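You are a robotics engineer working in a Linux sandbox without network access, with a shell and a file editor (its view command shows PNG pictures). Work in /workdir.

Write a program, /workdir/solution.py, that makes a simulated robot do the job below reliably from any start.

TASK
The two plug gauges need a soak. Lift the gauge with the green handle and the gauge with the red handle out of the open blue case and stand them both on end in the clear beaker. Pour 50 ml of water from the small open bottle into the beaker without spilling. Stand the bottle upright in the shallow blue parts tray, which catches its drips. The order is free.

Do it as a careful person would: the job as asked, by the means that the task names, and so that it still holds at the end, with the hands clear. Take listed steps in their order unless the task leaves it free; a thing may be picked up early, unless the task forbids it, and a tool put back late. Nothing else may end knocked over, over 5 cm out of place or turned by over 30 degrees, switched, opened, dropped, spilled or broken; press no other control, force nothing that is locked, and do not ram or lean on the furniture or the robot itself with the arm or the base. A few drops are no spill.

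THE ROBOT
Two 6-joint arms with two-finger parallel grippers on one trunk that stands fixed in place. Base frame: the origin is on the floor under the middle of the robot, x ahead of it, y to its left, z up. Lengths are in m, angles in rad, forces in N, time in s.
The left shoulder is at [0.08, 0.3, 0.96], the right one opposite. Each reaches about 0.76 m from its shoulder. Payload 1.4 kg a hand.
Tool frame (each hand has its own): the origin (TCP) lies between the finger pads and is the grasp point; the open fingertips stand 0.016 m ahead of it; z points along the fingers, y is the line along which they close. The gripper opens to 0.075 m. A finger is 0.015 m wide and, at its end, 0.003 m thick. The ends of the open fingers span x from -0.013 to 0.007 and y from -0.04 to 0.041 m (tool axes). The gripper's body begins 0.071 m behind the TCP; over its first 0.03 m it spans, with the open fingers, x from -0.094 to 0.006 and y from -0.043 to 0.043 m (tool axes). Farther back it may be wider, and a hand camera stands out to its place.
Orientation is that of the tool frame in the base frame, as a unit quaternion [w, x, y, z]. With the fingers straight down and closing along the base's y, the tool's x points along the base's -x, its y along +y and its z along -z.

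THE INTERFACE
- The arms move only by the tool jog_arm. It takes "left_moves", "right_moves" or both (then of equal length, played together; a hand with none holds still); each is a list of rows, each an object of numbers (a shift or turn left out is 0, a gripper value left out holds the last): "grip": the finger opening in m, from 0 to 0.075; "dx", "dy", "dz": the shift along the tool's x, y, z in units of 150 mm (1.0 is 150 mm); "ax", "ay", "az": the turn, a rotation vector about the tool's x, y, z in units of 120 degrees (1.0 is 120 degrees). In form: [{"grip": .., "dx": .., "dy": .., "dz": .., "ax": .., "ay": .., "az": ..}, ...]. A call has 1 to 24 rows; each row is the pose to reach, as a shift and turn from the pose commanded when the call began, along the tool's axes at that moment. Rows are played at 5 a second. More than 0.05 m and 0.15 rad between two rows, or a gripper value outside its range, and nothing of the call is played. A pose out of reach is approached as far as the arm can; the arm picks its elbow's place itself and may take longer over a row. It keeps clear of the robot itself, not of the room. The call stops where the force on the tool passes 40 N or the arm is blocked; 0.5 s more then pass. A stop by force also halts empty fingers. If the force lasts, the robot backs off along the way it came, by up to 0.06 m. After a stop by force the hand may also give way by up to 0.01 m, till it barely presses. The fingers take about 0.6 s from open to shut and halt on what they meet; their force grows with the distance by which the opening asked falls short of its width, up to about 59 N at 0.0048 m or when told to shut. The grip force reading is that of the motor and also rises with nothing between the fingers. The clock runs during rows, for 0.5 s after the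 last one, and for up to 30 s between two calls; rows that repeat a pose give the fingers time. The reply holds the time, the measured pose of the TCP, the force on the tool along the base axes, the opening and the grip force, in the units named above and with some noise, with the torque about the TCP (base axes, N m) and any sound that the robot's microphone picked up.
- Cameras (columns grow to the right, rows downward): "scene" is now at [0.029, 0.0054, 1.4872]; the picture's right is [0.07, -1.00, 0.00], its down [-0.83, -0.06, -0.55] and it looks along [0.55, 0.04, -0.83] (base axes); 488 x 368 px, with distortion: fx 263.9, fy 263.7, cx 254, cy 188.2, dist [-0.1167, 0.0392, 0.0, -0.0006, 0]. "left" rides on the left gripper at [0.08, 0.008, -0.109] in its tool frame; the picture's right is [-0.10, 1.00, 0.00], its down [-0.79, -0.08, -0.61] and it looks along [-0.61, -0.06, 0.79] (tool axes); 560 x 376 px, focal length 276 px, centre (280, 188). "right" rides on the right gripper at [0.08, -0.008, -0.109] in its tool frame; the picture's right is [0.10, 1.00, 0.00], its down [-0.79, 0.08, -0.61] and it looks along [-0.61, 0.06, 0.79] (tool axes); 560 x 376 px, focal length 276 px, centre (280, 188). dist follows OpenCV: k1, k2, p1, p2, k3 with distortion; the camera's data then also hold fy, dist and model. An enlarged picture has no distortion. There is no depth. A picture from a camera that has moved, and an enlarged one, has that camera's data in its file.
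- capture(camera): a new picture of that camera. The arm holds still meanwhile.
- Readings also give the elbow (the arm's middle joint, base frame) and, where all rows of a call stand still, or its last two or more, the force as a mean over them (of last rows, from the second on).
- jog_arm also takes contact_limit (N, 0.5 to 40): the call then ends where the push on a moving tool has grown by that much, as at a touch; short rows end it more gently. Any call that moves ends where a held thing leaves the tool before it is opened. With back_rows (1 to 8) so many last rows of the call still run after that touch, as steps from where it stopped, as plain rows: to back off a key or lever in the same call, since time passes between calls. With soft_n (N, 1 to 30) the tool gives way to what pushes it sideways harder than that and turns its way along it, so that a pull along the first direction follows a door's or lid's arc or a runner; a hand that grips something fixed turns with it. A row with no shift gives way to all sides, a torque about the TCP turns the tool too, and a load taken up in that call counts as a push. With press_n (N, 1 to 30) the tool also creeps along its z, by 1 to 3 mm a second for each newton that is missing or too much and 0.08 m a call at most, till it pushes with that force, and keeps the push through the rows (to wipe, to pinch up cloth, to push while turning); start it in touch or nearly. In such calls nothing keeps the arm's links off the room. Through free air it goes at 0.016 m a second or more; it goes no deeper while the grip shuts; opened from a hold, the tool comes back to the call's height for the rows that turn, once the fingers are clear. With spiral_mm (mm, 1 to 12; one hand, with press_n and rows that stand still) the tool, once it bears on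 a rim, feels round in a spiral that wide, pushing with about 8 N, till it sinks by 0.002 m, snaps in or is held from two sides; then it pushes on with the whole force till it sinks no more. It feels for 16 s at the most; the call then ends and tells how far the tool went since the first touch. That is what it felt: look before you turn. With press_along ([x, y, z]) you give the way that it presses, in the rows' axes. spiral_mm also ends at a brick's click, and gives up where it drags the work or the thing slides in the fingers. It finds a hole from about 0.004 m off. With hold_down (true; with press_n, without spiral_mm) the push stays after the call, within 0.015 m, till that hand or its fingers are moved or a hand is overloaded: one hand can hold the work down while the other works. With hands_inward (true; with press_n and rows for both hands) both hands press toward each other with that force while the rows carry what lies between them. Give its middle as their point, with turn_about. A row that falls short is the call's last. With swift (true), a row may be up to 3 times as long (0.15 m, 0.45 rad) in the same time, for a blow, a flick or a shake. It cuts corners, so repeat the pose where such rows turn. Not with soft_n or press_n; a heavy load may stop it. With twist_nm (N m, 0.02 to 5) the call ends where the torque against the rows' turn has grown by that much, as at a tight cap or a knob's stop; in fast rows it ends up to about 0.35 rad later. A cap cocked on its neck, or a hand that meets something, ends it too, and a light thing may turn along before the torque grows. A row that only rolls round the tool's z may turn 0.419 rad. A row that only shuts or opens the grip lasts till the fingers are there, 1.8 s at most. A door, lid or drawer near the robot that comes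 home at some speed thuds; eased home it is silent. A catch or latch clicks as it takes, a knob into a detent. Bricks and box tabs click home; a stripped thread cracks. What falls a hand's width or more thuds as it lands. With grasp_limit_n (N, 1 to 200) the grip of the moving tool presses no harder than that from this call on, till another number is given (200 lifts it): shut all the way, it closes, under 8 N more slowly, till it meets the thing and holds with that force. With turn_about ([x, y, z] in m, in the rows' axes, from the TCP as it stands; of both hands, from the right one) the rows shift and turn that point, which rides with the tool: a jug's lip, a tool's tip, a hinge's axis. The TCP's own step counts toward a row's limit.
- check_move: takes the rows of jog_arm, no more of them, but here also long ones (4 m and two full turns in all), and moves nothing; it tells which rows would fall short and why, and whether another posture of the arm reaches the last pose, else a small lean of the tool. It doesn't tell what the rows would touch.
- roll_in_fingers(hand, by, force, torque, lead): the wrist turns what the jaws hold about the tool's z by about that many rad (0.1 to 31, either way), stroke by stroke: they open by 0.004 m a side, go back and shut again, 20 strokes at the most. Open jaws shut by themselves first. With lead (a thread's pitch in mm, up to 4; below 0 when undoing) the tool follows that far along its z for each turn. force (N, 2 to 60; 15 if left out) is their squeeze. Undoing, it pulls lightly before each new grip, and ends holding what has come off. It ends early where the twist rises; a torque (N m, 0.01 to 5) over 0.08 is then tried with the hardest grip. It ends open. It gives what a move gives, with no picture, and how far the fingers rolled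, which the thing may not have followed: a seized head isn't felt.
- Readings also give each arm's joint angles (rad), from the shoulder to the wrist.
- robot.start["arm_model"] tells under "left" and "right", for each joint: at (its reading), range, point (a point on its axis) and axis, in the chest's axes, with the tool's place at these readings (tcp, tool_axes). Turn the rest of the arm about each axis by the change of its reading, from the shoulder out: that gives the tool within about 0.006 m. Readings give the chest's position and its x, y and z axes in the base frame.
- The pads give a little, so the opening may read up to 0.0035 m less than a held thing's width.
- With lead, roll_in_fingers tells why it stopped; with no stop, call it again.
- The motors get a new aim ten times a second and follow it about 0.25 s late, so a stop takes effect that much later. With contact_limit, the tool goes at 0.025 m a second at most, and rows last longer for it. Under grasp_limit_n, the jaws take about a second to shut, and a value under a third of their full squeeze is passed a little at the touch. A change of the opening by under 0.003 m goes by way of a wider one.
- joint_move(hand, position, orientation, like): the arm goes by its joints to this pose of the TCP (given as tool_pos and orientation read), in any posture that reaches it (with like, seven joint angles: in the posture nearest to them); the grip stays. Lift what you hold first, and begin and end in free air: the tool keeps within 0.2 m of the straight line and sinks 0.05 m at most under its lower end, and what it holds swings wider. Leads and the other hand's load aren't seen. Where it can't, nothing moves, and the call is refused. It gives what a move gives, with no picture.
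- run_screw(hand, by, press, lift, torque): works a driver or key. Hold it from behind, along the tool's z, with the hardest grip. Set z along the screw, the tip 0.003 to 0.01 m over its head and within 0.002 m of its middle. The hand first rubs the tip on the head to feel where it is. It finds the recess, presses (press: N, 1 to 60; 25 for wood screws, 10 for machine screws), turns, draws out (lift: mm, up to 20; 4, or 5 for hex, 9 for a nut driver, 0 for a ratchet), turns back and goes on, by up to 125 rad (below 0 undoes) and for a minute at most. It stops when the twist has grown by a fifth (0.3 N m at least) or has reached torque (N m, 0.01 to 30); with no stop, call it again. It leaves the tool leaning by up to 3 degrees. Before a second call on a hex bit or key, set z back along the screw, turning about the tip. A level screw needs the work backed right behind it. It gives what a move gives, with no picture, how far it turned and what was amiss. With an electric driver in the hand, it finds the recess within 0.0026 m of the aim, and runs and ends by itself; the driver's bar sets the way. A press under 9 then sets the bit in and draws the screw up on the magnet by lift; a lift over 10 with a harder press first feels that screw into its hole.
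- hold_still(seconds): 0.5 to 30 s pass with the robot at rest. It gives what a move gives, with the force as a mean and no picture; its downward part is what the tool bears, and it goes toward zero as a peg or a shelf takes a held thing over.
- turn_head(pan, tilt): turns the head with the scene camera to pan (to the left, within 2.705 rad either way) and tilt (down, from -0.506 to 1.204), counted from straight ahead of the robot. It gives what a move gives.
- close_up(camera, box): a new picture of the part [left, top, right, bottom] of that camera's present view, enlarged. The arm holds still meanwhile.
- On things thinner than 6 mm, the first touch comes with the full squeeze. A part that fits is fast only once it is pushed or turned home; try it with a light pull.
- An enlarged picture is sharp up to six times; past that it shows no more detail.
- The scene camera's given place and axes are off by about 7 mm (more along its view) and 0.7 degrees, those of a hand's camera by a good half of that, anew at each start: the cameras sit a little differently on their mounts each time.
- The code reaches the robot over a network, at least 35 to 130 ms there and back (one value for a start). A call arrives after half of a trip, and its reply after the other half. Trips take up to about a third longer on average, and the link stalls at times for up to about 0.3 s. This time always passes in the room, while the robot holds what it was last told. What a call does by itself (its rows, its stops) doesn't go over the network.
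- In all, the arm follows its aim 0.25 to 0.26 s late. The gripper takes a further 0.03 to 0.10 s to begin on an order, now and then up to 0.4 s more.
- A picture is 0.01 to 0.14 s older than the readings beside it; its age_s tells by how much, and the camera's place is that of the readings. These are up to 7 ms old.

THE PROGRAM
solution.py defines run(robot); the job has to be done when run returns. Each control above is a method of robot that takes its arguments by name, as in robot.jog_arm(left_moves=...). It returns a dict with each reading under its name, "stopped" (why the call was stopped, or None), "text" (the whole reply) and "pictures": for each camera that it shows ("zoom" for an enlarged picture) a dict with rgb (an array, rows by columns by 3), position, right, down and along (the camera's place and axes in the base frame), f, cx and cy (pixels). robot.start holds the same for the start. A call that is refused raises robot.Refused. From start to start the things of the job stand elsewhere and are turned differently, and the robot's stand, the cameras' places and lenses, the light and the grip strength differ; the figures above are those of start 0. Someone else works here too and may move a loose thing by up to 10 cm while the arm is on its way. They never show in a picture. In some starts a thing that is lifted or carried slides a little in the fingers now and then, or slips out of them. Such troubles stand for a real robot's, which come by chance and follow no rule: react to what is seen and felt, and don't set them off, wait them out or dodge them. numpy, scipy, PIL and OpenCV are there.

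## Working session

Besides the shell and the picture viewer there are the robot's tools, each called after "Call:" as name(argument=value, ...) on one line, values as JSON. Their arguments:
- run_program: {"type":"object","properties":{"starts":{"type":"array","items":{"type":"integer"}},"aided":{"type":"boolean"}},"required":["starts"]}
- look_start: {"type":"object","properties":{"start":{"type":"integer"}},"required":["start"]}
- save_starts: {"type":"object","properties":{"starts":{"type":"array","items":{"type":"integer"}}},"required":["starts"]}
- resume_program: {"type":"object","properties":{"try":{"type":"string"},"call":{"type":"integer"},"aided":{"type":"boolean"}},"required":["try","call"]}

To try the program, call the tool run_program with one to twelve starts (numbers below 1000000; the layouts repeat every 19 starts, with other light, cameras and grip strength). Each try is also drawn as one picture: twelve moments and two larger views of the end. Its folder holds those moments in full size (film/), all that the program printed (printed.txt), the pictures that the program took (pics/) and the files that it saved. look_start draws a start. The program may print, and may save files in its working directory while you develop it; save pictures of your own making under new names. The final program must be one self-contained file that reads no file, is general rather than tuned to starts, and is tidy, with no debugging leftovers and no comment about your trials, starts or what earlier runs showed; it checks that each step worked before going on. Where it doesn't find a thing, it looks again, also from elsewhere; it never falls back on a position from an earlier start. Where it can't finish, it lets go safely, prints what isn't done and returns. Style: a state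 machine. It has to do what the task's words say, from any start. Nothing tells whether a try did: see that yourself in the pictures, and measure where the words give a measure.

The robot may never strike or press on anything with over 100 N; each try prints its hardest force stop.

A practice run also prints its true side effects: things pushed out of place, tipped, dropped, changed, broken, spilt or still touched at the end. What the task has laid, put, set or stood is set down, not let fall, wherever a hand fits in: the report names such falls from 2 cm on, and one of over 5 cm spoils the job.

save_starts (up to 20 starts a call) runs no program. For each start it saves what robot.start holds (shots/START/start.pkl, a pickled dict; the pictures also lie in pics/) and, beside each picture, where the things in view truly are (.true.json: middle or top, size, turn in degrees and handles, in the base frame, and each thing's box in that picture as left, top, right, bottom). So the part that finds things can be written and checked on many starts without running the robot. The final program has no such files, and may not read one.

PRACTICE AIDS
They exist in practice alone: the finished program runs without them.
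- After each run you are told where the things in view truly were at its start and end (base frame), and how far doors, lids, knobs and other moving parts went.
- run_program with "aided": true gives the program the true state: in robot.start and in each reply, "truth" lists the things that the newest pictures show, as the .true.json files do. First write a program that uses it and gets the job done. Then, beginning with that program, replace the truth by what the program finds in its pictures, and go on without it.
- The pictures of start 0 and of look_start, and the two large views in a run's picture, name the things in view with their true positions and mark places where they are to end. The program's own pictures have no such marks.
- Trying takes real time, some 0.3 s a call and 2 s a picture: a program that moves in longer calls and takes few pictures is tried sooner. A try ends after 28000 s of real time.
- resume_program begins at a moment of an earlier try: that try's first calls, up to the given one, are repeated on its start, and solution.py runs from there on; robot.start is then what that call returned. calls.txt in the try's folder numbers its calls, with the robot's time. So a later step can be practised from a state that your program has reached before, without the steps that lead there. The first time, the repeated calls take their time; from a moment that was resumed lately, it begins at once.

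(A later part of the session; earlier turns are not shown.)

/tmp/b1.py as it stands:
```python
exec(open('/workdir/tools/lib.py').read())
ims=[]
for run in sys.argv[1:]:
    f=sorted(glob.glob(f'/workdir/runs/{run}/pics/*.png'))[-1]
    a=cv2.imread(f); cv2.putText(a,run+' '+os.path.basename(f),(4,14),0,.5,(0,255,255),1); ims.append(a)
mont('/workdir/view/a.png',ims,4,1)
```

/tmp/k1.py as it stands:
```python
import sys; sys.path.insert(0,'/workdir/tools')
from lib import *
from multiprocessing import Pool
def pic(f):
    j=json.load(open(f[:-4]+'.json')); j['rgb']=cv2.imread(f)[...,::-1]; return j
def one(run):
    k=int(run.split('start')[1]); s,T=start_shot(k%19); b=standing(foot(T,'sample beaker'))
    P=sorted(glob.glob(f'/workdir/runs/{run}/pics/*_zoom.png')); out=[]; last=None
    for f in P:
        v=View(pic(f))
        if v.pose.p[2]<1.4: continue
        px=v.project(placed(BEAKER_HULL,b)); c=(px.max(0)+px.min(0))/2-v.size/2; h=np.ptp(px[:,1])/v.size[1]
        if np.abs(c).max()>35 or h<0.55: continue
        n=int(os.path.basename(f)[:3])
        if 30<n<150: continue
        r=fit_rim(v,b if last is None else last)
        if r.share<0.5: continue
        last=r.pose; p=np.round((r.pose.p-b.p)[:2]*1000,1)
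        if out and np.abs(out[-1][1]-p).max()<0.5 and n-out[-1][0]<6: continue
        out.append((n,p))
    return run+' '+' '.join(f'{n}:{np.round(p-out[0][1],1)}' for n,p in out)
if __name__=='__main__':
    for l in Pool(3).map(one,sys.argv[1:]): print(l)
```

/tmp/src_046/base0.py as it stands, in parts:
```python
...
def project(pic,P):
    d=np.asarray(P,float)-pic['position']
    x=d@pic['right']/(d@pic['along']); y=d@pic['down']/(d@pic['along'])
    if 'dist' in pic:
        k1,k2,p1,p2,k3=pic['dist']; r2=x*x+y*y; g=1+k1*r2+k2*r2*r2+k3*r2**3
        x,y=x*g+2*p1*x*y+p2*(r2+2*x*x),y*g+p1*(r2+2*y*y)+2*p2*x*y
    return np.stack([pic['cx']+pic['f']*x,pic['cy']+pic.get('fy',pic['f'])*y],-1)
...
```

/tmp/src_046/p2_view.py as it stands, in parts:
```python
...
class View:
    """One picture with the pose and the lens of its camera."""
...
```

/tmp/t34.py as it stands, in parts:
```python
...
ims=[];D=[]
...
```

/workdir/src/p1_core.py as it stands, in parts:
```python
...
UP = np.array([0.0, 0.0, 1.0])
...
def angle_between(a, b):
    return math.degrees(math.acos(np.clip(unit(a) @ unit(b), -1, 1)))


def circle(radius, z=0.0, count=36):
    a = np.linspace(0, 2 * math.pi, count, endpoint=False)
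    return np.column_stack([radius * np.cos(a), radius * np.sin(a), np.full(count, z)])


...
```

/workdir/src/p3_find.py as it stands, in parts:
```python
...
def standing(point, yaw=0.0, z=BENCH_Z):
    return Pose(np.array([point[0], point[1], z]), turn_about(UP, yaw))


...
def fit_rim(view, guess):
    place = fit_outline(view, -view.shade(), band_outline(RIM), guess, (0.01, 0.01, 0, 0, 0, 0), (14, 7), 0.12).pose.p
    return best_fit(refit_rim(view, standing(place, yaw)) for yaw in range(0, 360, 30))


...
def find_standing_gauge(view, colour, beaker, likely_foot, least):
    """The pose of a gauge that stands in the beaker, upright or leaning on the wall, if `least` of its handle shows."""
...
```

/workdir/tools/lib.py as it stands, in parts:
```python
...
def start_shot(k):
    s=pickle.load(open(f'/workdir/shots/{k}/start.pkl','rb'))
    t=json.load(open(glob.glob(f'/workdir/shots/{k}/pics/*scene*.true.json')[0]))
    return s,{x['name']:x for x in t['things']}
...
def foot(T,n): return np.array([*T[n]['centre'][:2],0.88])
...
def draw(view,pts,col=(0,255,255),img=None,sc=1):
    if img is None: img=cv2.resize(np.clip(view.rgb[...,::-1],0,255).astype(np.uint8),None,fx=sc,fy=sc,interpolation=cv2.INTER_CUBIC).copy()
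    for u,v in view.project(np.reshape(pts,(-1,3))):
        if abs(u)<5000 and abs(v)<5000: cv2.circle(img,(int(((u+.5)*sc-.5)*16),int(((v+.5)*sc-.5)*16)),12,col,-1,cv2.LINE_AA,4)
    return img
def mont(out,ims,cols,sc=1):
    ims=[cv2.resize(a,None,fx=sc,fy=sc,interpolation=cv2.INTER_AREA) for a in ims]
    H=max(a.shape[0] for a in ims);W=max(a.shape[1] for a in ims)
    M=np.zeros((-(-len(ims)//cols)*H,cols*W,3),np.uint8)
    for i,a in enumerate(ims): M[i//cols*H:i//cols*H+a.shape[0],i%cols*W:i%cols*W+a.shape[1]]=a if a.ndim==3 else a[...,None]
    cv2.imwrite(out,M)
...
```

Call:
run_program(starts=[135,136,137,138,139,140,141,142,143,144,145,146])

```text
start 135: the program ran to its end; ended at 462 s after 398 calls; force stops 0; side effects: none; picture: runs/049_start135/film.png
truly, at the start (base frame, m): green plug gauge middle [0.541, -0.15, 0.89], turned 180.0 degrees; sample beaker middle [0.474, 0.017, 0.927], turned 145.0 degrees; red plug gauge middle [0.491, -0.15, 0.89], turned 180.0 degrees; small water bottle middle [0.596, 0.241, 0.95], turned -150.0 degrees; parts tray top [0.436, 0.249, 0.884], turned 21.0 degrees; blue parts tray middle [0.436, 0.249, 0.889], turned 21.0 degrees; water bottle cap middle [0.45, 0.45, 0.887], turned -180.0 degrees; gauge case catch middle [0.449, -0.128, 0.905], slid to 0.022 (shut 0.0, open 0.022); blue gauge case middle [0.519, -0.15, 0.894], turned -180.0 degrees; gauge case lid middle [0.606, -0.151, 0.971], turned to 105.0 degrees (shut 0.0, open 105.0); belt speed dial middle [0.545, 0.59, 0.946], turned to 0.0 degrees (shut -90.0, open 90.0)
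truly, at the end (base frame, m): green plug gauge middle [0.468, 0.012, 0.924], turned 130.0 degrees; sample beaker middle [0.472, 0.017, 0.927], turned 142.0 degrees; red plug gauge middle [0.475, 0.033, 0.924], turned 129.0 degrees; small water bottle middle [0.44, 0.232, 0.954], turned 112.0 degrees; parts tray top [0.438, 0.248, 0.884], turned 21.0 degrees; water bottle cap middle [0.45, 0.45, 0.887], turned -180.0 degrees; belt emergency stop middle [0.455, 0.59, 0.961], slid to 0.0 (shut 0.0, open 0.008); blue parts tray middle [0.438, 0.248, 0.889], turned 21.0 degrees; belt speed dial middle [0.545, 0.59, 0.946], turned to 0.0 degrees (shut -90.0, open 90.0); right lane switch middle [0.545, 0.685, 0.943], turned to 0.0 degrees (shut -45.0, open 45.0); gauge case catch middle [0.451, -0.127, 0.905], slid to 0.022 (shut 0.0, open 0.022)
truly, parts that move: gauge case catch slides from 0 (shut) to 22 (open) mm: 22 at the start, 22 to 22 on the way, 22 at the end; gauge case lid turns from 0 (shut) to 105 (open) degrees: 105 at the start, 105 to 105 on the way, 105 at the end; belt speed dial turns from -90 (shut) to 90 (open) degrees: 0 at the start, 0 to 0 on the way, 0 at the end; belt emergency stop slides from 0 (shut) to 8 (open) mm: 0 at the start, 0 to 0 on the way, 0 at the end; right lane switch turns from -45 (shut) to 45 (open) degrees: 0 at the start, 0 to 0 on the way, 0 at the end; left lane switch turns from -45 (shut) to 45 (open) degrees: 0 at the start, 0 to 0 on the way, 0 at the end
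Setback in 'stand the green gauge': the right arm stopped short: stopped in row 7 (right hand): the held thing left the tool; the commanded pose is now the measured one
50 ml are in the beaker. The job is done.

start 136: the program ran to its end; ended at 520 s after 452 calls; force stops 0; side effects: none; picture: runs/049_start136/film.png
truly, at the start (base frame, m): green plug gauge middle [0.491, -0.1, 0.89], turned 180.0 degrees; sample beaker middle [0.418, 0.053, 0.927], turned 96.0 degrees; red plug gauge middle [0.441, -0.1, 0.89], turned 180.0 degrees; small water bottle middle [0.49, 0.295, 0.95], turned 18.0 degrees; parts tray top [0.38, 0.24, 0.884], turned -90.0 degrees; blue parts tray middle [0.38, 0.24, 0.889], turned -90.0 degrees; water bottle cap middle [0.4, 0.5, 0.887], turned -180.0 degrees; gauge case catch middle [0.399, -0.078, 0.905], slid to 0.022 (shut 0.0, open 0.022)
truly, at the end (base frame, m): green plug gauge middle [0.417, 0.051, 0.924], turned 172.0 degrees; sample beaker middle [0.418, 0.053, 0.927], turned 96.0 degrees; red plug gauge middle [0.432, 0.066, 0.924], turned 108.0 degrees; small water bottle middle [0.393, 0.253, 0.954], turned 4.0 degrees; parts tray top [0.381, 0.239, 0.884], turned -90.0 degrees; water bottle cap middle [0.4, 0.5, 0.887], turned -180.0 degrees; belt emergency stop middle [0.405, 0.64, 0.961], slid to 0.0 (shut 0.0, open 0.008); blue parts tray middle [0.381, 0.239, 0.889], turned -90.0 degrees; belt speed dial middle [0.495, 0.64, 0.946], turned to 0.0 degrees (shut -90.0, open 90.0); right lane switch middle [0.495, 0.735, 0.943], turned to 0.0 degrees (shut -45.0, open 45.0)
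truly, parts that move: gauge case catch slides from 0 (shut) to 22 (open) mm: 22 at the start, 22 to 22 on the way, 22 at the end; gauge case lid turns from 0 (shut) to 105 (open) degrees: 105 at the start, 105 to 105 on the way, 105 at the end; belt emergency stop slides from 0 (shut) to 8 (open) mm: 0 at the start, 0 to 0 on the way, 0 at the end; belt speed dial turns from -90 (shut) to 90 (open) degrees: 0 at the start, 0 to 0 on the way, 0 at the end; right lane switch turns from -45 (shut) to 45 (open) degrees: 0 at the start, 0 to 0 on the way, 0 at the end
Setback in 'stand the green gauge': the right arm stopped short: stopped in row 13 (right hand): the held thing left the tool; the commanded pose is now the measured one
50 ml are in the beaker. The job is done.

start 137: the program ran to its end; ended at 426 s after 377 calls; force stops 0; side effects: none; picture: runs/049_start137/film.png
truly, at the start (base frame, m): green plug gauge middle [0.591, -0.2, 0.89], turned 180.0 degrees; sample beaker middle [0.61, 0.029, 0.927], turned -43.0 degrees; red plug gauge middle [0.541, -0.2, 0.89], turned 180.0 degrees; small water bottle middle [0.615, 0.133, 0.95], turned -118.0 degrees; parts tray top [0.461, 0.14, 0.884], turned 84.0 degrees; blue parts tray middle [0.461, 0.14, 0.889], turned 84.0 degrees; gauge case catch middle [0.499, -0.178, 0.905], slid to 0.022 (shut 0.0, open 0.022); blue gauge case middle [0.569, -0.2, 0.894], turned -180.0 degrees; belt emergency stop middle [0.505, 0.54, 0.961], slid to 0.0 (shut 0.0, open 0.008); gauge case lid middle [0.656, -0.201, 0.971], turned to 105.0 degrees (shut 0.0, open 105.0); belt speed dial middle [0.595, 0.54, 0.946], turned to 0.0 degrees (shut -90.0, open 90.0); right lane switch middle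 [0.595, 0.635, 0.943], turned to 0.0 degrees (shut -45.0, open 45.0)
truly, at the end (base frame, m): green plug gauge middle [0.611, 0.02, 0.924], turned -145.0 degrees; sample beaker middle [0.612, 0.025, 0.927], turned -39.0 degrees; red plug gauge middle [0.622, 0.042, 0.924], turned 111.0 degrees; small water bottle middle [0.467, 0.137, 0.954], turned -117.0 degrees; parts tray top [0.462, 0.139, 0.884], turned 84.0 degrees; belt emergency stop middle [0.505, 0.54, 0.961], slid to 0.0 (shut 0.0, open 0.008); water bottle cap middle [0.5, 0.4, 0.887], turned -180.0 degrees; belt speed dial middle [0.595, 0.54, 0.946], turned to 0.0 degrees (shut -90.0, open 90.0); right lane switch middle [0.595, 0.635, 0.943], turned to 0.0 degrees (shut -45.0, open 45.0); gauge case catch middle [0.5, -0.178, 0.905], slid to 0.022 (shut 0.0, open 0.022)
truly, parts that move: gauge case catch slides from 0 (shut) to 22 (open) mm: 22 at the start, 22 to 22 on the way, 22 at the end; belt emergency stop slides from 0 (shut) to 8 (open) mm: 0 at the start, 0 to 0 on the way, 0 at the end; gauge case lid turns from 0 (shut) to 105 (open) degrees: 105 at the start, 105 to 105 on the way, 105 at the end; belt speed dial turns from -90 (shut) to 90 (open) degrees: 0 at the start, 0 to 0 on the way, 0 at the end; right lane switch turns from -45 (shut) to 45 (open) degrees: 0 at the start, 0 to 0 on the way, 0 at the end; left lane switch turns from -45 (shut) to 45 (open) degrees: 0 at the start, 0 to 0 on the way, 0 at the end
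49 ml are in the beaker. The job is done.

start 138: the program ran to its end; ended at 480 s after 436 calls; force stops 0; side effects: none; picture: runs/049_start138/film.png
truly, at the start (base frame, m): green plug gauge middle [0.541, -0.1, 0.89], turned 180.0 degrees; sample beaker middle [0.44, 0.096, 0.927], turned 95.0 degrees; red plug gauge middle [0.491, -0.1, 0.89], turned 180.0 degrees; small water bottle middle [0.547, 0.407, 0.95], turned 143.0 degrees; parts tray top [0.42, 0.238, 0.884], turned 0.0 degrees; blue parts tray middle [0.42, 0.238, 0.889], turned 0.0 degrees; water bottle cap middle [0.45, 0.5, 0.887], turned -180.0 degrees; gauge case catch middle [0.449, -0.078, 0.905], slid to 0.022 (shut 0.0, open 0.022); blue gauge case middle [0.519, -0.1, 0.894], turned -180.0 degrees; gauge case lid middle [0.606, -0.101, 0.971], turned to 105.0 degrees (shut 0.0, open 105.0); belt emergency stop middle [0.455, 0.64, 0.961], slid to 0.0 (shut 0.0, open 0.008); belt speed dial middle [0.545, 0.64, 0.946], turned to 0.0 degrees (shut -90.0, open 90.0)
truly, at the end (base frame, m): green plug gauge middle [0.44, 0.098, 0.924], turned 117.0 degrees; sample beaker middle [0.44, 0.096, 0.927], turned 95.0 degrees; red plug gauge middle [0.449, 0.113, 0.924], turned 128.0 degrees; small water bottle middle [0.427, 0.239, 0.954], turned 72.0 degrees; parts tray top [0.421, 0.237, 0.884], turned 0.0 degrees; water bottle cap middle [0.45, 0.5, 0.887], turned -180.0 degrees; belt emergency stop middle [0.455, 0.64, 0.961], slid to 0.0 (shut 0.0, open 0.008); blue parts tray middle [0.421, 0.237, 0.889], turned 0.0 degrees; belt speed dial middle [0.545, 0.64, 0.946], turned to 0.0 degrees (shut -90.0, open 90.0); right lane switch middle [0.545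, 0.735, 0.943], turned to 0.0 degrees (shut -45.0, open 45.0)
truly, parts that move: gauge case catch slides from 0 (shut) to 22 (open) mm: 22 at the start, 22 to 22 on the way, 22 at the end; gauge case lid turns from 0 (shut) to 105 (open) degrees: 105 at the start, 105 to 105 on the way, 105 at the end; belt emergency stop slides from 0 (shut) to 8 (open) mm: 0 at the start, 0 to 0 on the way, 0 at the end; belt speed dial turns from -90 (shut) to 90 (open) degrees: 0 at the start, 0 to 0 on the way, 0 at the end; right lane switch turns from -45 (shut) to 45 (open) degrees: 0 at the start, 0 to 0 on the way, 0 at the end
Setback in 'stand the green gauge': the gauge is not where it was
Setback in 'stand the green gauge': the fingers missed the gauge's handle
49 ml are in the beaker. The job is done.

start 139: the program ran to its end; ended at 393 s after 358 calls; force stops 0; side effects: none; picture: runs/049_start139/film.png
truly, at the start (base frame, m): green plug gauge middle [0.541, -0.15, 0.89], turned 180.0 degrees; sample beaker middle [0.464, -0.003, 0.927], turned 51.0 degrees; red plug gauge middle [0.491, -0.15, 0.89], turned 180.0 degrees; small water bottle middle [0.566, 0.224, 0.95], turned -175.0 degrees; parts tray top [0.423, 0.177, 0.884], turned 171.0 degrees; blue parts tray middle [0.423, 0.177, 0.889], turned 171.0 degrees; water bottle cap middle [0.45, 0.45, 0.887], turned -180.0 degrees; gauge case catch middle [0.449, -0.128, 0.905], slid to 0.022 (shut 0.0, open 0.022); blue gauge case middle [0.519, -0.15, 0.894], turned -180.0 degrees; gauge case lid middle [0.606, -0.151, 0.971], turned to 105.0 degrees (shut 0.0, open 105.0); belt speed dial middle [0.545, 0.59, 0.946], turned to 0.0 degrees (shut -90.0, open 90.0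)
truly, at the end (base frame, m): green plug gauge middle [0.465, -0.003, 0.924], turned 172.0 degrees; sample beaker middle [0.464, -0.003, 0.927], turned 51.0 degrees; red plug gauge middle [0.47, 0.015, 0.924], turned 128.0 degrees; small water bottle middle [0.412, 0.18, 0.954], turned 141.0 degrees; parts tray top [0.423, 0.177, 0.884], turned 171.0 degrees; belt emergency stop middle [0.455, 0.59, 0.961], slid to 0.0 (shut 0.0, open 0.008); water bottle cap middle [0.45, 0.45, 0.887], turned -180.0 degrees; belt speed dial middle [0.545, 0.59, 0.946], turned to 0.0 degrees (shut -90.0, open 90.0); blue parts tray middle [0.423, 0.177, 0.889], turned 171.0 degrees; right lane switch middle [0.545, 0.685, 0.943], turned to 0.0 degrees (shut -45.0, open 45.0)
truly, parts that move: gauge case catch slides from 0 (shut) to 22 (open) mm: 22 at the start, 22 to 22 on the way, 22 at the end; gauge case lid turns from 0 (shut) to 105 (open) degrees: 105 at the start, 105 to 105 on the way, 105 at the end; belt speed dial turns from -90 (shut) to 90 (open) degrees: 0 at the start, 0 to 0 on the way, 0 at the end; belt emergency stop slides from 0 (shut) to 8 (open) mm: 0 at the start, 0 to 0 on the way, 0 at the end; right lane switch turns from -45 (shut) to 45 (open) degrees: 0 at the start, 0 to 0 on the way, 0 at the end; left lane switch turns from -45 (shut) to 45 (open) degrees: 0 at the start, 0 to 0 on the way, 0 at the end
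51 ml are in the beaker. The job is done.

start 140: the program ran to its end; ended at 400 s after 363 calls; force stops 0; side effects: none; picture: runs/049_start140/film.png
truly, at the start (base frame, m): green plug gauge middle [0.541, -0.15, 0.89], turned 180.0 degrees; sample beaker middle [0.514, 0.028, 0.927], turned -173.0 degrees; red plug gauge middle [0.491, -0.15, 0.89], turned 180.0 degrees; small water bottle middle [0.608, 0.267, 0.95], turned -166.0 degrees; parts tray top [0.435, 0.218, 0.884], turned 84.0 degrees; blue parts tray middle [0.435, 0.218, 0.889], turned 84.0 degrees; water bottle cap middle [0.45, 0.45, 0.887], turned -180.0 degrees; gauge case catch middle [0.449, -0.128, 0.905], slid to 0.022 (shut 0.0, open 0.022); blue gauge case middle [0.519, -0.15, 0.894], turned -180.0 degrees; gauge case lid middle [0.606, -0.151, 0.971], turned to 105.0 degrees (shut 0.0, open 105.0); belt speed dial middle [0.545, 0.59, 0.946], turned to 0.0 degrees (shut -90.0, open 90.0)
truly, at the end (base frame, m): green plug gauge middle [0.51, 0.033, 0.924], turned 134.0 degrees; sample beaker middle [0.514, 0.033, 0.927], turned -171.0 degrees; red plug gauge middle [0.525, 0.046, 0.924], turned 106.0 degrees; small water bottle middle [0.443, 0.224, 0.954], turned 166.0 degrees; parts tray top [0.435, 0.218, 0.884], turned 84.0 degrees; belt emergency stop middle [0.455, 0.59, 0.961], slid to 0.0 (shut 0.0, open 0.008); water bottle cap middle [0.45, 0.45, 0.887], turned -180.0 degrees; belt speed dial middle [0.545, 0.59, 0.946], turned to 0.0 degrees (shut -90.0, open 90.0); blue parts tray middle [0.435, 0.218, 0.889], turned 84.0 degrees; right lane switch middle [0.545, 0.685, 0.943], turned to 0.0 degrees (shut -45.0, open 45.0);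 gauge case catch middle [0.451, -0.126, 0.905], slid to 0.022 (shut 0.0, open 0.022)
truly, parts that move: gauge case catch slides from 0 (shut) to 22 (open) mm: 22 at the start, 22 to 22 on the way, 22 at the end; gauge case lid turns from 0 (shut) to 105 (open) degrees: 105 at the start, 105 to 105 on the way, 105 at the end; belt speed dial turns from -90 (shut) to 90 (open) degrees: 0 at the start, 0 to 0 on the way, 0 at the end; belt emergency stop slides from 0 (shut) to 8 (open) mm: 0 at the start, 0 to 0 on the way, 0 at the end; right lane switch turns from -45 (shut) to 45 (open) degrees: 0 at the start, 0 to 0 on the way, 0 at the end; left lane switch turns from -45 (shut) to 45 (open) degrees: 0 at the start, 0 to 0 on the way, 0 at the end
50 ml are in the beaker. The job is done.

start 141: the program ran to its end; ended at 432 s after 373 calls; force stops 0; side effects: none; picture: runs/049_start141/film.png
truly, at the start (base frame, m): green plug gauge middle [0.541, -0.1, 0.89], turned 180.0 degrees; sample beaker middle [0.43, 0.063, 0.927], turned 146.0 degrees; red plug gauge middle [0.491, -0.1, 0.89], turned 180.0 degrees; small water bottle middle [0.537, 0.193, 0.95], turned 160.0 degrees; parts tray top [0.43, 0.24, 0.884], turned -90.0 degrees; blue parts tray middle [0.43, 0.24, 0.889], turned -90.0 degrees; water bottle cap middle [0.45, 0.5, 0.887], turned -180.0 degrees; gauge case catch middle [0.449, -0.078, 0.905], slid to 0.022 (shut 0.0, open 0.022); blue gauge case middle [0.519, -0.1, 0.894], turned -180.0 degrees; gauge case lid middle [0.606, -0.101, 0.971], turned to 105.0 degrees (shut 0.0, open 105.0); belt speed dial middle [0.545, 0.64, 0.946], turned to 0.0 degrees (shut -90.0, open 90.0)
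truly, at the end (base frame, m): green plug gauge middle [0.433, 0.059, 0.924], turned 126.0 degrees; sample beaker middle [0.437, 0.061, 0.927], turned 149.0 degrees; red plug gauge middle [0.446, 0.074, 0.924], turned 109.0 degrees; small water bottle middle [0.431, 0.235, 0.954], turned 114.0 degrees; parts tray top [0.431, 0.24, 0.884], turned -90.0 degrees; water bottle cap middle [0.45, 0.5, 0.887], turned -180.0 degrees; belt emergency stop middle [0.455, 0.64, 0.961], slid to 0.0 (shut 0.0, open 0.008); blue parts tray middle [0.431, 0.24, 0.889], turned -90.0 degrees; belt speed dial middle [0.545, 0.64, 0.946], turned to 0.0 degrees (shut -90.0, open 90.0); right lane switch middle [0.545, 0.735, 0.943], turned to 0.0 degrees (shut -45.0, open 45.0)
truly, parts that move: gauge case catch slides from 0 (shut) to 22 (open) mm: 22 at the start, 22 to 22 on the way, 22 at the end; gauge case lid turns from 0 (shut) to 105 (open) degrees: 105 at the start, 105 to 105 on the way, 105 at the end; belt speed dial turns from -90 (shut) to 90 (open) degrees: 0 at the start, 0 to 0 on the way, 0 at the end; right lane switch turns from -45 (shut) to 45 (open) degrees: 0 at the start, 0 to 0 on the way, 0 at the end; belt emergency stop slides from 0 (shut) to 8 (open) mm: 0 at the start, 0 to 0 on the way, 0 at the end
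49 ml are in the beaker. The job is done.

start 142: the program ran to its end; ended at 397 s after 356 calls; force stops 0; side effects: none; picture: runs/049_start142/film.png
truly, at the start (base frame, m): green plug gauge middle [0.491, -0.1, 0.89], turned 180.0 degrees; sample beaker middle [0.414, 0.074, 0.927], turned 8.0 degrees; red plug gauge middle [0.441, -0.1, 0.89], turned 180.0 degrees; small water bottle middle [0.438, 0.376, 0.95], turned 61.0 degrees; parts tray top [0.393, 0.206, 0.884], turned -180.0 degrees; blue parts tray middle [0.393, 0.206, 0.889], turned -180.0 degrees; water bottle cap middle [0.4, 0.5, 0.887], turned -180.0 degrees; gauge case catch middle [0.399, -0.078, 0.905], slid to 0.022 (shut 0.0, open 0.022)
truly, at the end (base frame, m): green plug gauge middle [0.408, 0.075, 0.924], turned 124.0 degrees; sample beaker middle [0.414, 0.074, 0.927], turned 8.0 degrees; red plug gauge middle [0.425, 0.086, 0.924], turned 112.0 degrees; small water bottle middle [0.389, 0.204, 0.954], turned -28.0 degrees; parts tray top [0.393, 0.206, 0.884], turned -180.0 degrees; water bottle cap middle [0.4, 0.5, 0.887], turned -180.0 degrees; belt emergency stop middle [0.405, 0.64, 0.961], slid to 0.0 (shut 0.0, open 0.008); belt speed dial middle [0.495, 0.64, 0.946], turned to 0.0 degrees (shut -90.0, open 90.0); blue parts tray middle [0.393, 0.206, 0.889], turned -180.0 degrees; right lane switch middle [0.495, 0.735, 0.943], turned to 0.0 degrees (shut -45.0, open 45.0)
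truly, parts that move: gauge case catch slides from 0 (shut) to 22 (open) mm: 22 at the start, 22 to 22 on the way, 22 at the end; gauge case lid turns from 0 (shut) to 105 (open) degrees: 105 at the start, 104.6 to 105 on the way, 104.6 at the end; belt emergency stop slides from 0 (shut) to 8 (open) mm: 0 at the start, 0 to 0 on the way, 0 at the end; belt speed dial turns from -90 (shut) to 90 (open) degrees: 0 at the start, 0 to 0 on the way, 0 at the end; right lane switch turns from -45 (shut) to 45 (open) degrees: 0 at the start, 0 to 0 on the way, 0 at the end
47 ml are in the beaker. The job is done.

start 143: the program ran to its end; ended at 480 s after 441 calls; force stops 0; side effects: none; picture: runs/049_start143/film.png
truly, at the start (base frame, m): green plug gauge middle [0.591, -0.1, 0.89], turned 180.0 degrees; sample beaker middle [0.574, 0.095, 0.927], turned -62.0 degrees; red plug gauge middle [0.541, -0.1, 0.89], turned 180.0 degrees; small water bottle middle [0.575, 0.377, 0.95], turned 160.0 degrees; parts tray top [0.465, 0.241, 0.884], turned 176.0 degrees; blue parts tray middle [0.465, 0.241, 0.889], turned 176.0 degrees; water bottle cap middle [0.5, 0.5, 0.887], turned -180.0 degrees; gauge case catch middle [0.499, -0.078, 0.905], slid to 0.022 (shut 0.0, open 0.022); blue gauge case middle [0.569, -0.1, 0.894], turned -180.0 degrees; belt emergency stop middle [0.505, 0.64, 0.961], slid to 0.0 (shut 0.0, open 0.008); gauge case lid middle [0.656, -0.101, 0.971], turned to 105.0 degrees (shut 0.0, open 105.0); belt speed dial middle [0.595, 0.64, 0.946], turned to 0.0 degrees (shut -90.0, open 90.0)
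truly, at the end (base frame, m): green plug gauge middle [0.553, 0.06, 0.924], turned 159.0 degrees; sample beaker middle [0.557, 0.061, 0.927], turned -77.0 degrees; red plug gauge middle [0.569, 0.071, 0.924], turned 112.0 degrees; small water bottle middle [0.474, 0.223, 0.954], turned 99.0 degrees; parts tray top [0.467, 0.24, 0.884], turned 176.0 degrees; water bottle cap middle [0.5, 0.5, 0.887], turned -180.0 degrees; belt emergency stop middle [0.505, 0.64, 0.961], slid to 0.0 (shut 0.0, open 0.008); blue parts tray middle [0.467, 0.24, 0.889], turned 176.0 degrees; belt speed dial middle [0.595, 0.64, 0.946], turned to 0.0 degrees (shut -90.0, open 90.0)
truly, parts that move: gauge case catch slides from 0 (shut) to 22 (open) mm: 22 at the start, 22 to 22 on the way, 22 at the end; belt emergency stop slides from 0 (shut) to 8 (open) mm: 0 at the start, 0 to 0 on the way, 0 at the end; gauge case lid turns from 0 (shut) to 105 (open) degrees: 105 at the start, 105 to 105 on the way, 105 at the end; belt speed dial turns from -90 (shut) to 90 (open) degrees: 0 at the start, 0 to 0 on the way, 0 at the end; right lane switch turns from -45 (shut) to 45 (open) degrees: 0 at the start, 0 to 0 on the way, 0 at the end
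Setback in 'stand the red gauge': the gauge slipped out of the fingers
Setback in 'look round': the right arm stopped short: stopped in row 1 (right hand): the held thing left the tool; the commanded pose is now the measured one
Setback in 'stand the red gauge': the beaker has been moved
Setback in 'stand the red gauge': the beaker has been moved
49 ml are in the beaker. The job is done.

start 144: the program ran to its end; ended at 432 s after 372 calls; force stops 0; side effects: none; picture: runs/049_start144/film.png
truly, at the start (base frame, m): green plug gauge middle [0.541, -0.15, 0.89], turned 180.0 degrees; sample beaker middle [0.531, -0.01, 0.927], turned -76.0 degrees; red plug gauge middle [0.491, -0.15, 0.89], turned 180.0 degrees; small water bottle middle [0.599, 0.299, 0.95], turned -119.0 degrees; parts tray top [0.428, 0.204, 0.884], turned -114.0 degrees; blue parts tray middle [0.428, 0.204, 0.889], turned -114.0 degrees; gauge case catch middle [0.449, -0.128, 0.905], slid to 0.022 (shut 0.0, open 0.022); blue gauge case middle [0.519, -0.15, 0.894], turned -180.0 degrees; belt emergency stop middle [0.455, 0.59, 0.961], slid to 0.0 (shut 0.0, open 0.008); gauge case lid middle [0.606, -0.151, 0.971], turned to 105.0 degrees (shut 0.0, open 105.0); belt speed dial middle [0.545, 0.59, 0.946], turned to 0.0 degrees (shut -90.0, open 90.0)
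truly, at the end (base frame, m): green plug gauge middle [0.531, -0.012, 0.924], turned 127.0 degrees; sample beaker middle [0.531, -0.01, 0.927], turned -76.0 degrees; red plug gauge middle [0.534, 0.006, 0.924], turned 129.0 degrees; small water bottle middle [0.432, 0.214, 0.954], turned -164.0 degrees; parts tray top [0.428, 0.204, 0.884], turned -114.0 degrees; belt emergency stop middle [0.455, 0.59, 0.961], slid to 0.0 (shut 0.0, open 0.008); water bottle cap middle [0.45, 0.45, 0.887], turned -180.0 degrees; belt speed dial middle [0.545, 0.59, 0.946], turned to 0.0 degrees (shut -90.0, open 90.0); blue parts tray middle [0.428, 0.204, 0.889], turned -114.0 degrees; right lane switch middle [0.545, 0.685, 0.943], turned to 0.0 degrees (shut -45.0, open 45.0); gauge case catch middle [0.448, -0.127, 0.905], slid to 0.022 (shut 0.0, open 0.022)
truly, parts that move: gauge case catch slides from 0 (shut) to 22 (open) mm: 22 at the start, 22 to 22 on the way, 22 at the end; belt emergency stop slides from 0 (shut) to 8 (open) mm: 0 at the start, 0 to 0 on the way, 0 at the end; gauge case lid turns from 0 (shut) to 105 (open) degrees: 105 at the start, 105 to 105 on the way, 105 at the end; belt speed dial turns from -90 (shut) to 90 (open) degrees: 0 at the start, 0 to 0 on the way, 0 at the end; right lane switch turns from -45 (shut) to 45 (open) degrees: 0 at the start, 0 to 0 on the way, 0 at the end; left lane switch turns from -45 (shut) to 45 (open) degrees: 0 at the start, 0 to 0 on the way, 0 at the end
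48 ml are in the beaker. The job is done.

start 145: the program ran to its end; ended at 465 s after 441 calls; force stops 0; side effects: none; picture: runs/049_start145/film.png
truly, at the start (base frame, m): green plug gauge middle [0.541, -0.15, 0.89], turned 180.0 degrees; sample beaker middle [0.475, 0.012, 0.927], turned 147.0 degrees; red plug gauge middle [0.491, -0.15, 0.89], turned 180.0 degrees; small water bottle middle [0.56, 0.301, 0.95], turned 90.0 degrees; parts tray top [0.439, 0.235, 0.884], turned -78.0 degrees; blue parts tray middle [0.439, 0.235, 0.889], turned -78.0 degrees; water bottle cap middle [0.45, 0.45, 0.887], turned -180.0 degrees; gauge case catch middle [0.449, -0.128, 0.905], slid to 0.022 (shut 0.0, open 0.022); blue gauge case middle [0.519, -0.15, 0.894], turned -180.0 degrees; gauge case lid middle [0.606, -0.151, 0.971], turned to 105.0 degrees (shut 0.0, open 105.0); belt speed dial middle [0.545, 0.59, 0.946], turned to 0.0 degrees (shut -90.0, open 90.0)
truly, at the end (base frame, m): green plug gauge middle [0.471, 0.013, 0.924], turned -173.0 degrees; sample beaker middle [0.475, 0.012, 0.927], turned 147.0 degrees; red plug gauge middle [0.48, 0.029, 0.924], turned 128.0 degrees; small water bottle middle [0.453, 0.234, 0.954], turned 53.0 degrees; parts tray top [0.442, 0.233, 0.884], turned -78.0 degrees; water bottle cap middle [0.45, 0.45, 0.887], turned -180.0 degrees; belt emergency stop middle [0.455, 0.59, 0.961], slid to 0.0 (shut 0.0, open 0.008); blue parts tray middle [0.442, 0.233, 0.889], turned -78.0 degrees; belt speed dial middle [0.545, 0.59, 0.946], turned to 0.0 degrees (shut -90.0, open 90.0); right lane switch middle [0.545, 0.685, 0.943], turned to 0.0 degrees (shut -45.0, open 45.0)
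truly, parts that move: gauge case catch slides from 0 (shut) to 22 (open) mm: 22 at the start, 22 to 22 on the way, 22 at the end; gauge case lid turns from 0 (shut) to 105 (open) degrees: 105 at the start, 105 to 105 on the way, 105 at the end; belt speed dial turns from -90 (shut) to 90 (open) degrees: 0 at the start, 0 to 0 on the way, 0 at the end; right lane switch turns from -45 (shut) to 45 (open) degrees: 0 at the start, 0 to 0 on the way, 0 at the end; belt emergency stop slides from 0 (shut) to 8 (open) mm: 0 at the start, 0 to 0 on the way, 0 at the end; left lane switch turns from -45 (shut) to 45 (open) degrees: 0 at the start, 0 to 0 on the way, 0 at the end
Setback in 'stand the red gauge': the right arm stopped short: stopped in row 2 (right hand): the held thing left the tool; the commanded pose is now the measured one
49 ml are in the beaker. The job is done.

start 146: the program ran to its end; ended at 524 s after 459 calls; force stops 0; side effects: none; picture: runs/049_start146/film.png
truly, at the start (base frame, m): green plug gauge middle [0.541, -0.1, 0.89], turned 180.0 degrees; sample beaker middle [0.601, 0.108, 0.927], turned -99.0 degrees; red plug gauge middle [0.491, -0.1, 0.89], turned 180.0 degrees; small water bottle middle [0.605, 0.271, 0.95], turned -53.0 degrees; parts tray top [0.458, 0.126, 0.884], turned -163.0 degrees; blue parts tray middle [0.458, 0.126, 0.889], turned -163.0 degrees; water bottle cap middle [0.45, 0.5, 0.887], turned -180.0 degrees; gauge case catch middle [0.449, -0.078, 0.905], slid to 0.022 (shut 0.0, open 0.022); blue gauge case middle [0.519, -0.1, 0.894], turned -180.0 degrees; gauge case lid middle [0.606, -0.101, 0.971], turned to 105.0 degrees (shut 0.0, open 105.0); belt emergency stop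 middle [0.455, 0.64, 0.961], slid to 0.0 (shut 0.0, open 0.008); belt speed dial middle [0.545, 0.64, 0.946], turned to 0.0 degrees (shut -90.0, open 90.0)
truly, at the end (base frame, m): green plug gauge middle [0.612, 0.102, 0.923], turned 92.0 degrees; sample beaker middle [0.601, 0.108, 0.927], turned -99.0 degrees; red plug gauge middle [0.613, 0.117, 0.924], turned 102.0 degrees; small water bottle middle [0.465, 0.131, 0.954], turned -98.0 degrees; parts tray top [0.458, 0.126, 0.884], turned -163.0 degrees; water bottle cap middle [0.45, 0.5, 0.887], turned -180.0 degrees; belt emergency stop middle [0.455, 0.64, 0.961], slid to 0.0 (shut 0.0, open 0.008); belt speed dial middle [0.545, 0.64, 0.946], turned to 0.0 degrees (shut -90.0, open 90.0); right lane switch middle [0.545, 0.735, 0.943], turned to 0.0 degrees (shut -45.0, open 45.0)
truly, parts that move: gauge case catch slides from 0 (shut) to 22 (open) mm: 22 at the start, 22 to 22 on the way, 22 at the end; gauge case lid turns from 0 (shut) to 105 (open) degrees: 105 at the start, 105 to 105 on the way, 105 at the end; belt emergency stop slides from 0 (shut) to 8 (open) mm: 0 at the start, 0 to 0 on the way, 0 at the end; belt speed dial turns from -90 (shut) to 90 (open) degrees: 0 at the start, 0 to 0 on the way, 0 at the end; right lane switch turns from -45 (shut) to 45 (open) degrees: 0 at the start, 0 to 0 on the way, 0 at the end
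Setback in 'stand the green gauge': the gauge did not go down into the beaker
Setback in 'look round': not found: beaker
50 ml are in the beaker. The job is done.
```

```bash
cd /workdir; python /tmp/b1.py $(ls runs | grep ^049); python /tmp/k1.py 049_start143 049_start146 049_start141 049_start140; cat /tmp/m1.py
```

```text
049_start143 17:[0. 0.] 162:[0.  0.3] 188:[0. 0.] 220:[0. 0.] 271:[0. 0.]
049_start146 17:[0. 0.] 151:[0.1 0.1] 177:[ 0.1 -0.1] 298:[-0.2  0.1] 397:[0. 0.] 492:[0.1 0. ]
049_start141 17:[0. 0.] 160:[ 0.2 -0.1] 183:[0. 0.] 292:[3.4 1.2] 405:[ 6.8 -2. ]
049_start140 
import sys,cv2,numpy as np,glob
cols=int(sys.argv[1]); ims=[]
for a in sys.argv[2:]:
    run,idx=a.split(':')
    for i in idx.split(','):
        f=glob.glob(f'/workdir/runs/{run}/pics/{int(i):03d}_*.png')[0]
        im=cv2.imread(f); s=min(400/im.shape[1],400/im.shape[0]); im=cv2.resize(im,None,fx=s,fy=s,interpolation=cv2.INTER_AREA)
        t=np.zeros((400,400,3),np.uint8); t[:im.shape[0],:im.shape[1]]=im
        cv2.putText(t,f'{run[-3:]} {i}',(4,16),0,0.55,(0,255,255),2); ims.append(t)
while len(ims)%cols: ims.append(np.zeros_like(ims[0]))
cv2.imwrite('/workdir/view/a.png',np.vstack([np.hstack(ims[i:i+cols]) for i in range(0,len(ims),cols)]))
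```

View /workdir/view/a.png

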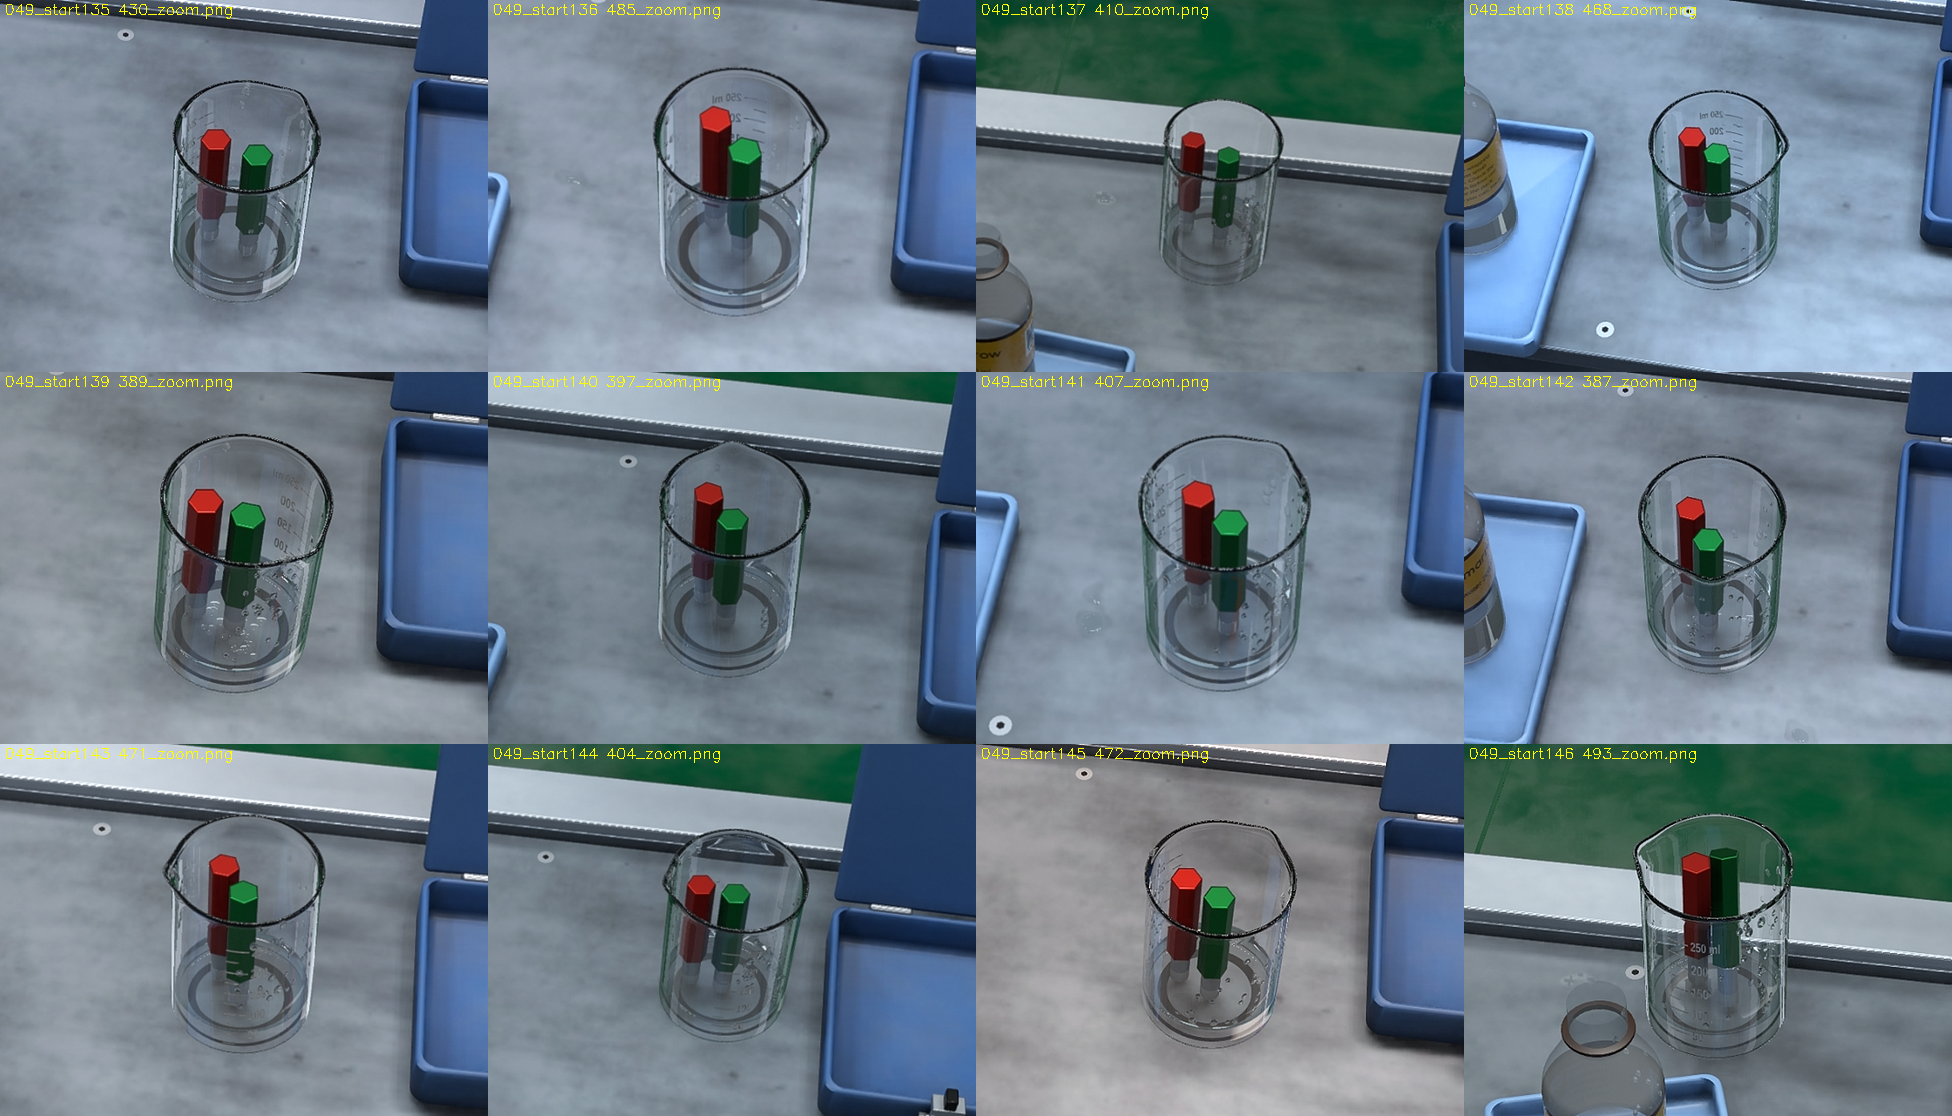

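```bash
cd /workdir; ls runs/049_start143/pics | grep png | awk -F_ '$1>=268 && $1<=335' | tr '\n' ' '; echo; sed -n '238,300p' runs/049_start143/calls.txt | tr '\n' ';'; echo; ls runs/049_start143/film
python - <<'E'
import sys; sys.path.insert(0,'/workdir/tools')
from lib import *
def pic(f):
    j=json.load(open(f[:-4]+'.json')); j['rgb']=cv2.imread(f)[...,::-1]; return j
s,T=start_shot(146%19); v=View(pic('/workdir/runs/049_start146/pics/493_zoom.png')); b=fit_rim(v,standing(foot(T,'sample beaker'))).pose
g=find_standing_gauge(v,'green',b,np.zeros(3),0.1); print('146 green lean',angle_between(g.R[:,0],-UP))
s,T=start_shot(143%19); b=foot(T,'sample beaker'); ims=[]
for f in sorted(glob.glob('/workdir/runs/049_start143/pics/*_scene.png')):
    n=int(os.path.basename(f)[:3])
    if not 266<=n<=335: continue
    v=View(pic(f)); u,w=v.project((b+[0,0,.05])[None])[0].astype(int)
    a=draw(v,circle(.036,0,16)+b,sc=3); a=cv2.copyMakeBorder(a,300,300,300,300,0)[3*w+300-170:3*w+300+170,3*u+300-240:3*u+300+240].copy()
    cv2.putText(a,str(n),(4,16),0,.6,(0,255,255),2); ims.append(a)
mont('/workdir/view/a.png',ims[:12],4,1)
E
```

```text
270_scene.png 271_zoom.png 272_zoom.png 273_zoom.png 274_scene.png 275_zoom.png 276_zoom.png 278_scene.png 280_right.png 285_right.png 296_right.png 299_scene.png 300_left.png 301_zoom.png 302_zoom.png 303_left.png 304_zoom.png 305_zoom.png 309_right.png 310_scene.png 315_scene.png 316_zoom.png 317_zoom.png 318_zoom.png 320_scene.png 321_left.png 322_zoom.png 323_zoom.png 324_left.png 325_zoom.png 326_zoom.png 329_right.png 330_scene.png 335_scene.png 
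238 237.8 s jog_arm;239 238.6 s jog_arm;240 239.6 s jog_arm;241 240.7 s jog_arm;242 241.9 s jog_arm;243 245.7 s jog_arm;244 245.7 s capture;245 246.5 s close_up;246 246.8 s close_up;247 246.9 s close_up;248 247.0 s capture;249 247.1 s close_up;250 247.2 s close_up;251 251.6 s jog_arm;252 251.6 s capture;253 253.0 s jog_arm;254 253.1 s capture;255 254.1 s jog_arm;256 255.0 s jog_arm;257 255.9 s jog_arm;258 256.6 s jog_arm;259 256.7 s capture;260 257.6 s jog_arm;261 258.6 s jog_arm;262 259.6 s jog_arm;263 260.5 s jog_arm;264 261.4 s jog_arm;265 262.4 s jog_arm;266 263.4 s jog_arm;267 264.7 s jog_arm;268 265.9 s jog_arm;269 265.9 s capture;270 270.7 s jog_arm;271 271.5 s jog_arm;272 271.5 s capture;273 271.6 s capture;274 271.7 s close_up;275 271.9 s close_up;276 272.0 s capture;277 272.0 s close_up;278 272.1 s close_up;279 273.0 s jog_arm;280 278.6 s jog_arm;281 282.7 s jog_arm;282 282.8 s capture;283 282.9 s capture;284 284.1 s hold_still;285 288.6 s jog_arm;286 294.1 s jog_arm;287 295.9 s jog_arm;288 295.9 s capture;289 296.6 s close_up;290 297.1 s close_up;291 297.1 s close_up;292 302.1 s jog_arm;293 302.1 s capture;294 302.3 s capture;295 302.3 s close_up;296 302.5 s close_up;297 302.6 s capture;298 302.7 s close_up;299 302.8 s close_up;300 308.4 s jog_arm;
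00_0s.png
01_39s.png
02_87s.png
03_137s.png
04_171s.png
05_233s.png
06_272s.png
07_323s.png
08_362s.png
09_398s.png
10_448s.png
11_480s.png
146 green lean 0.0
```

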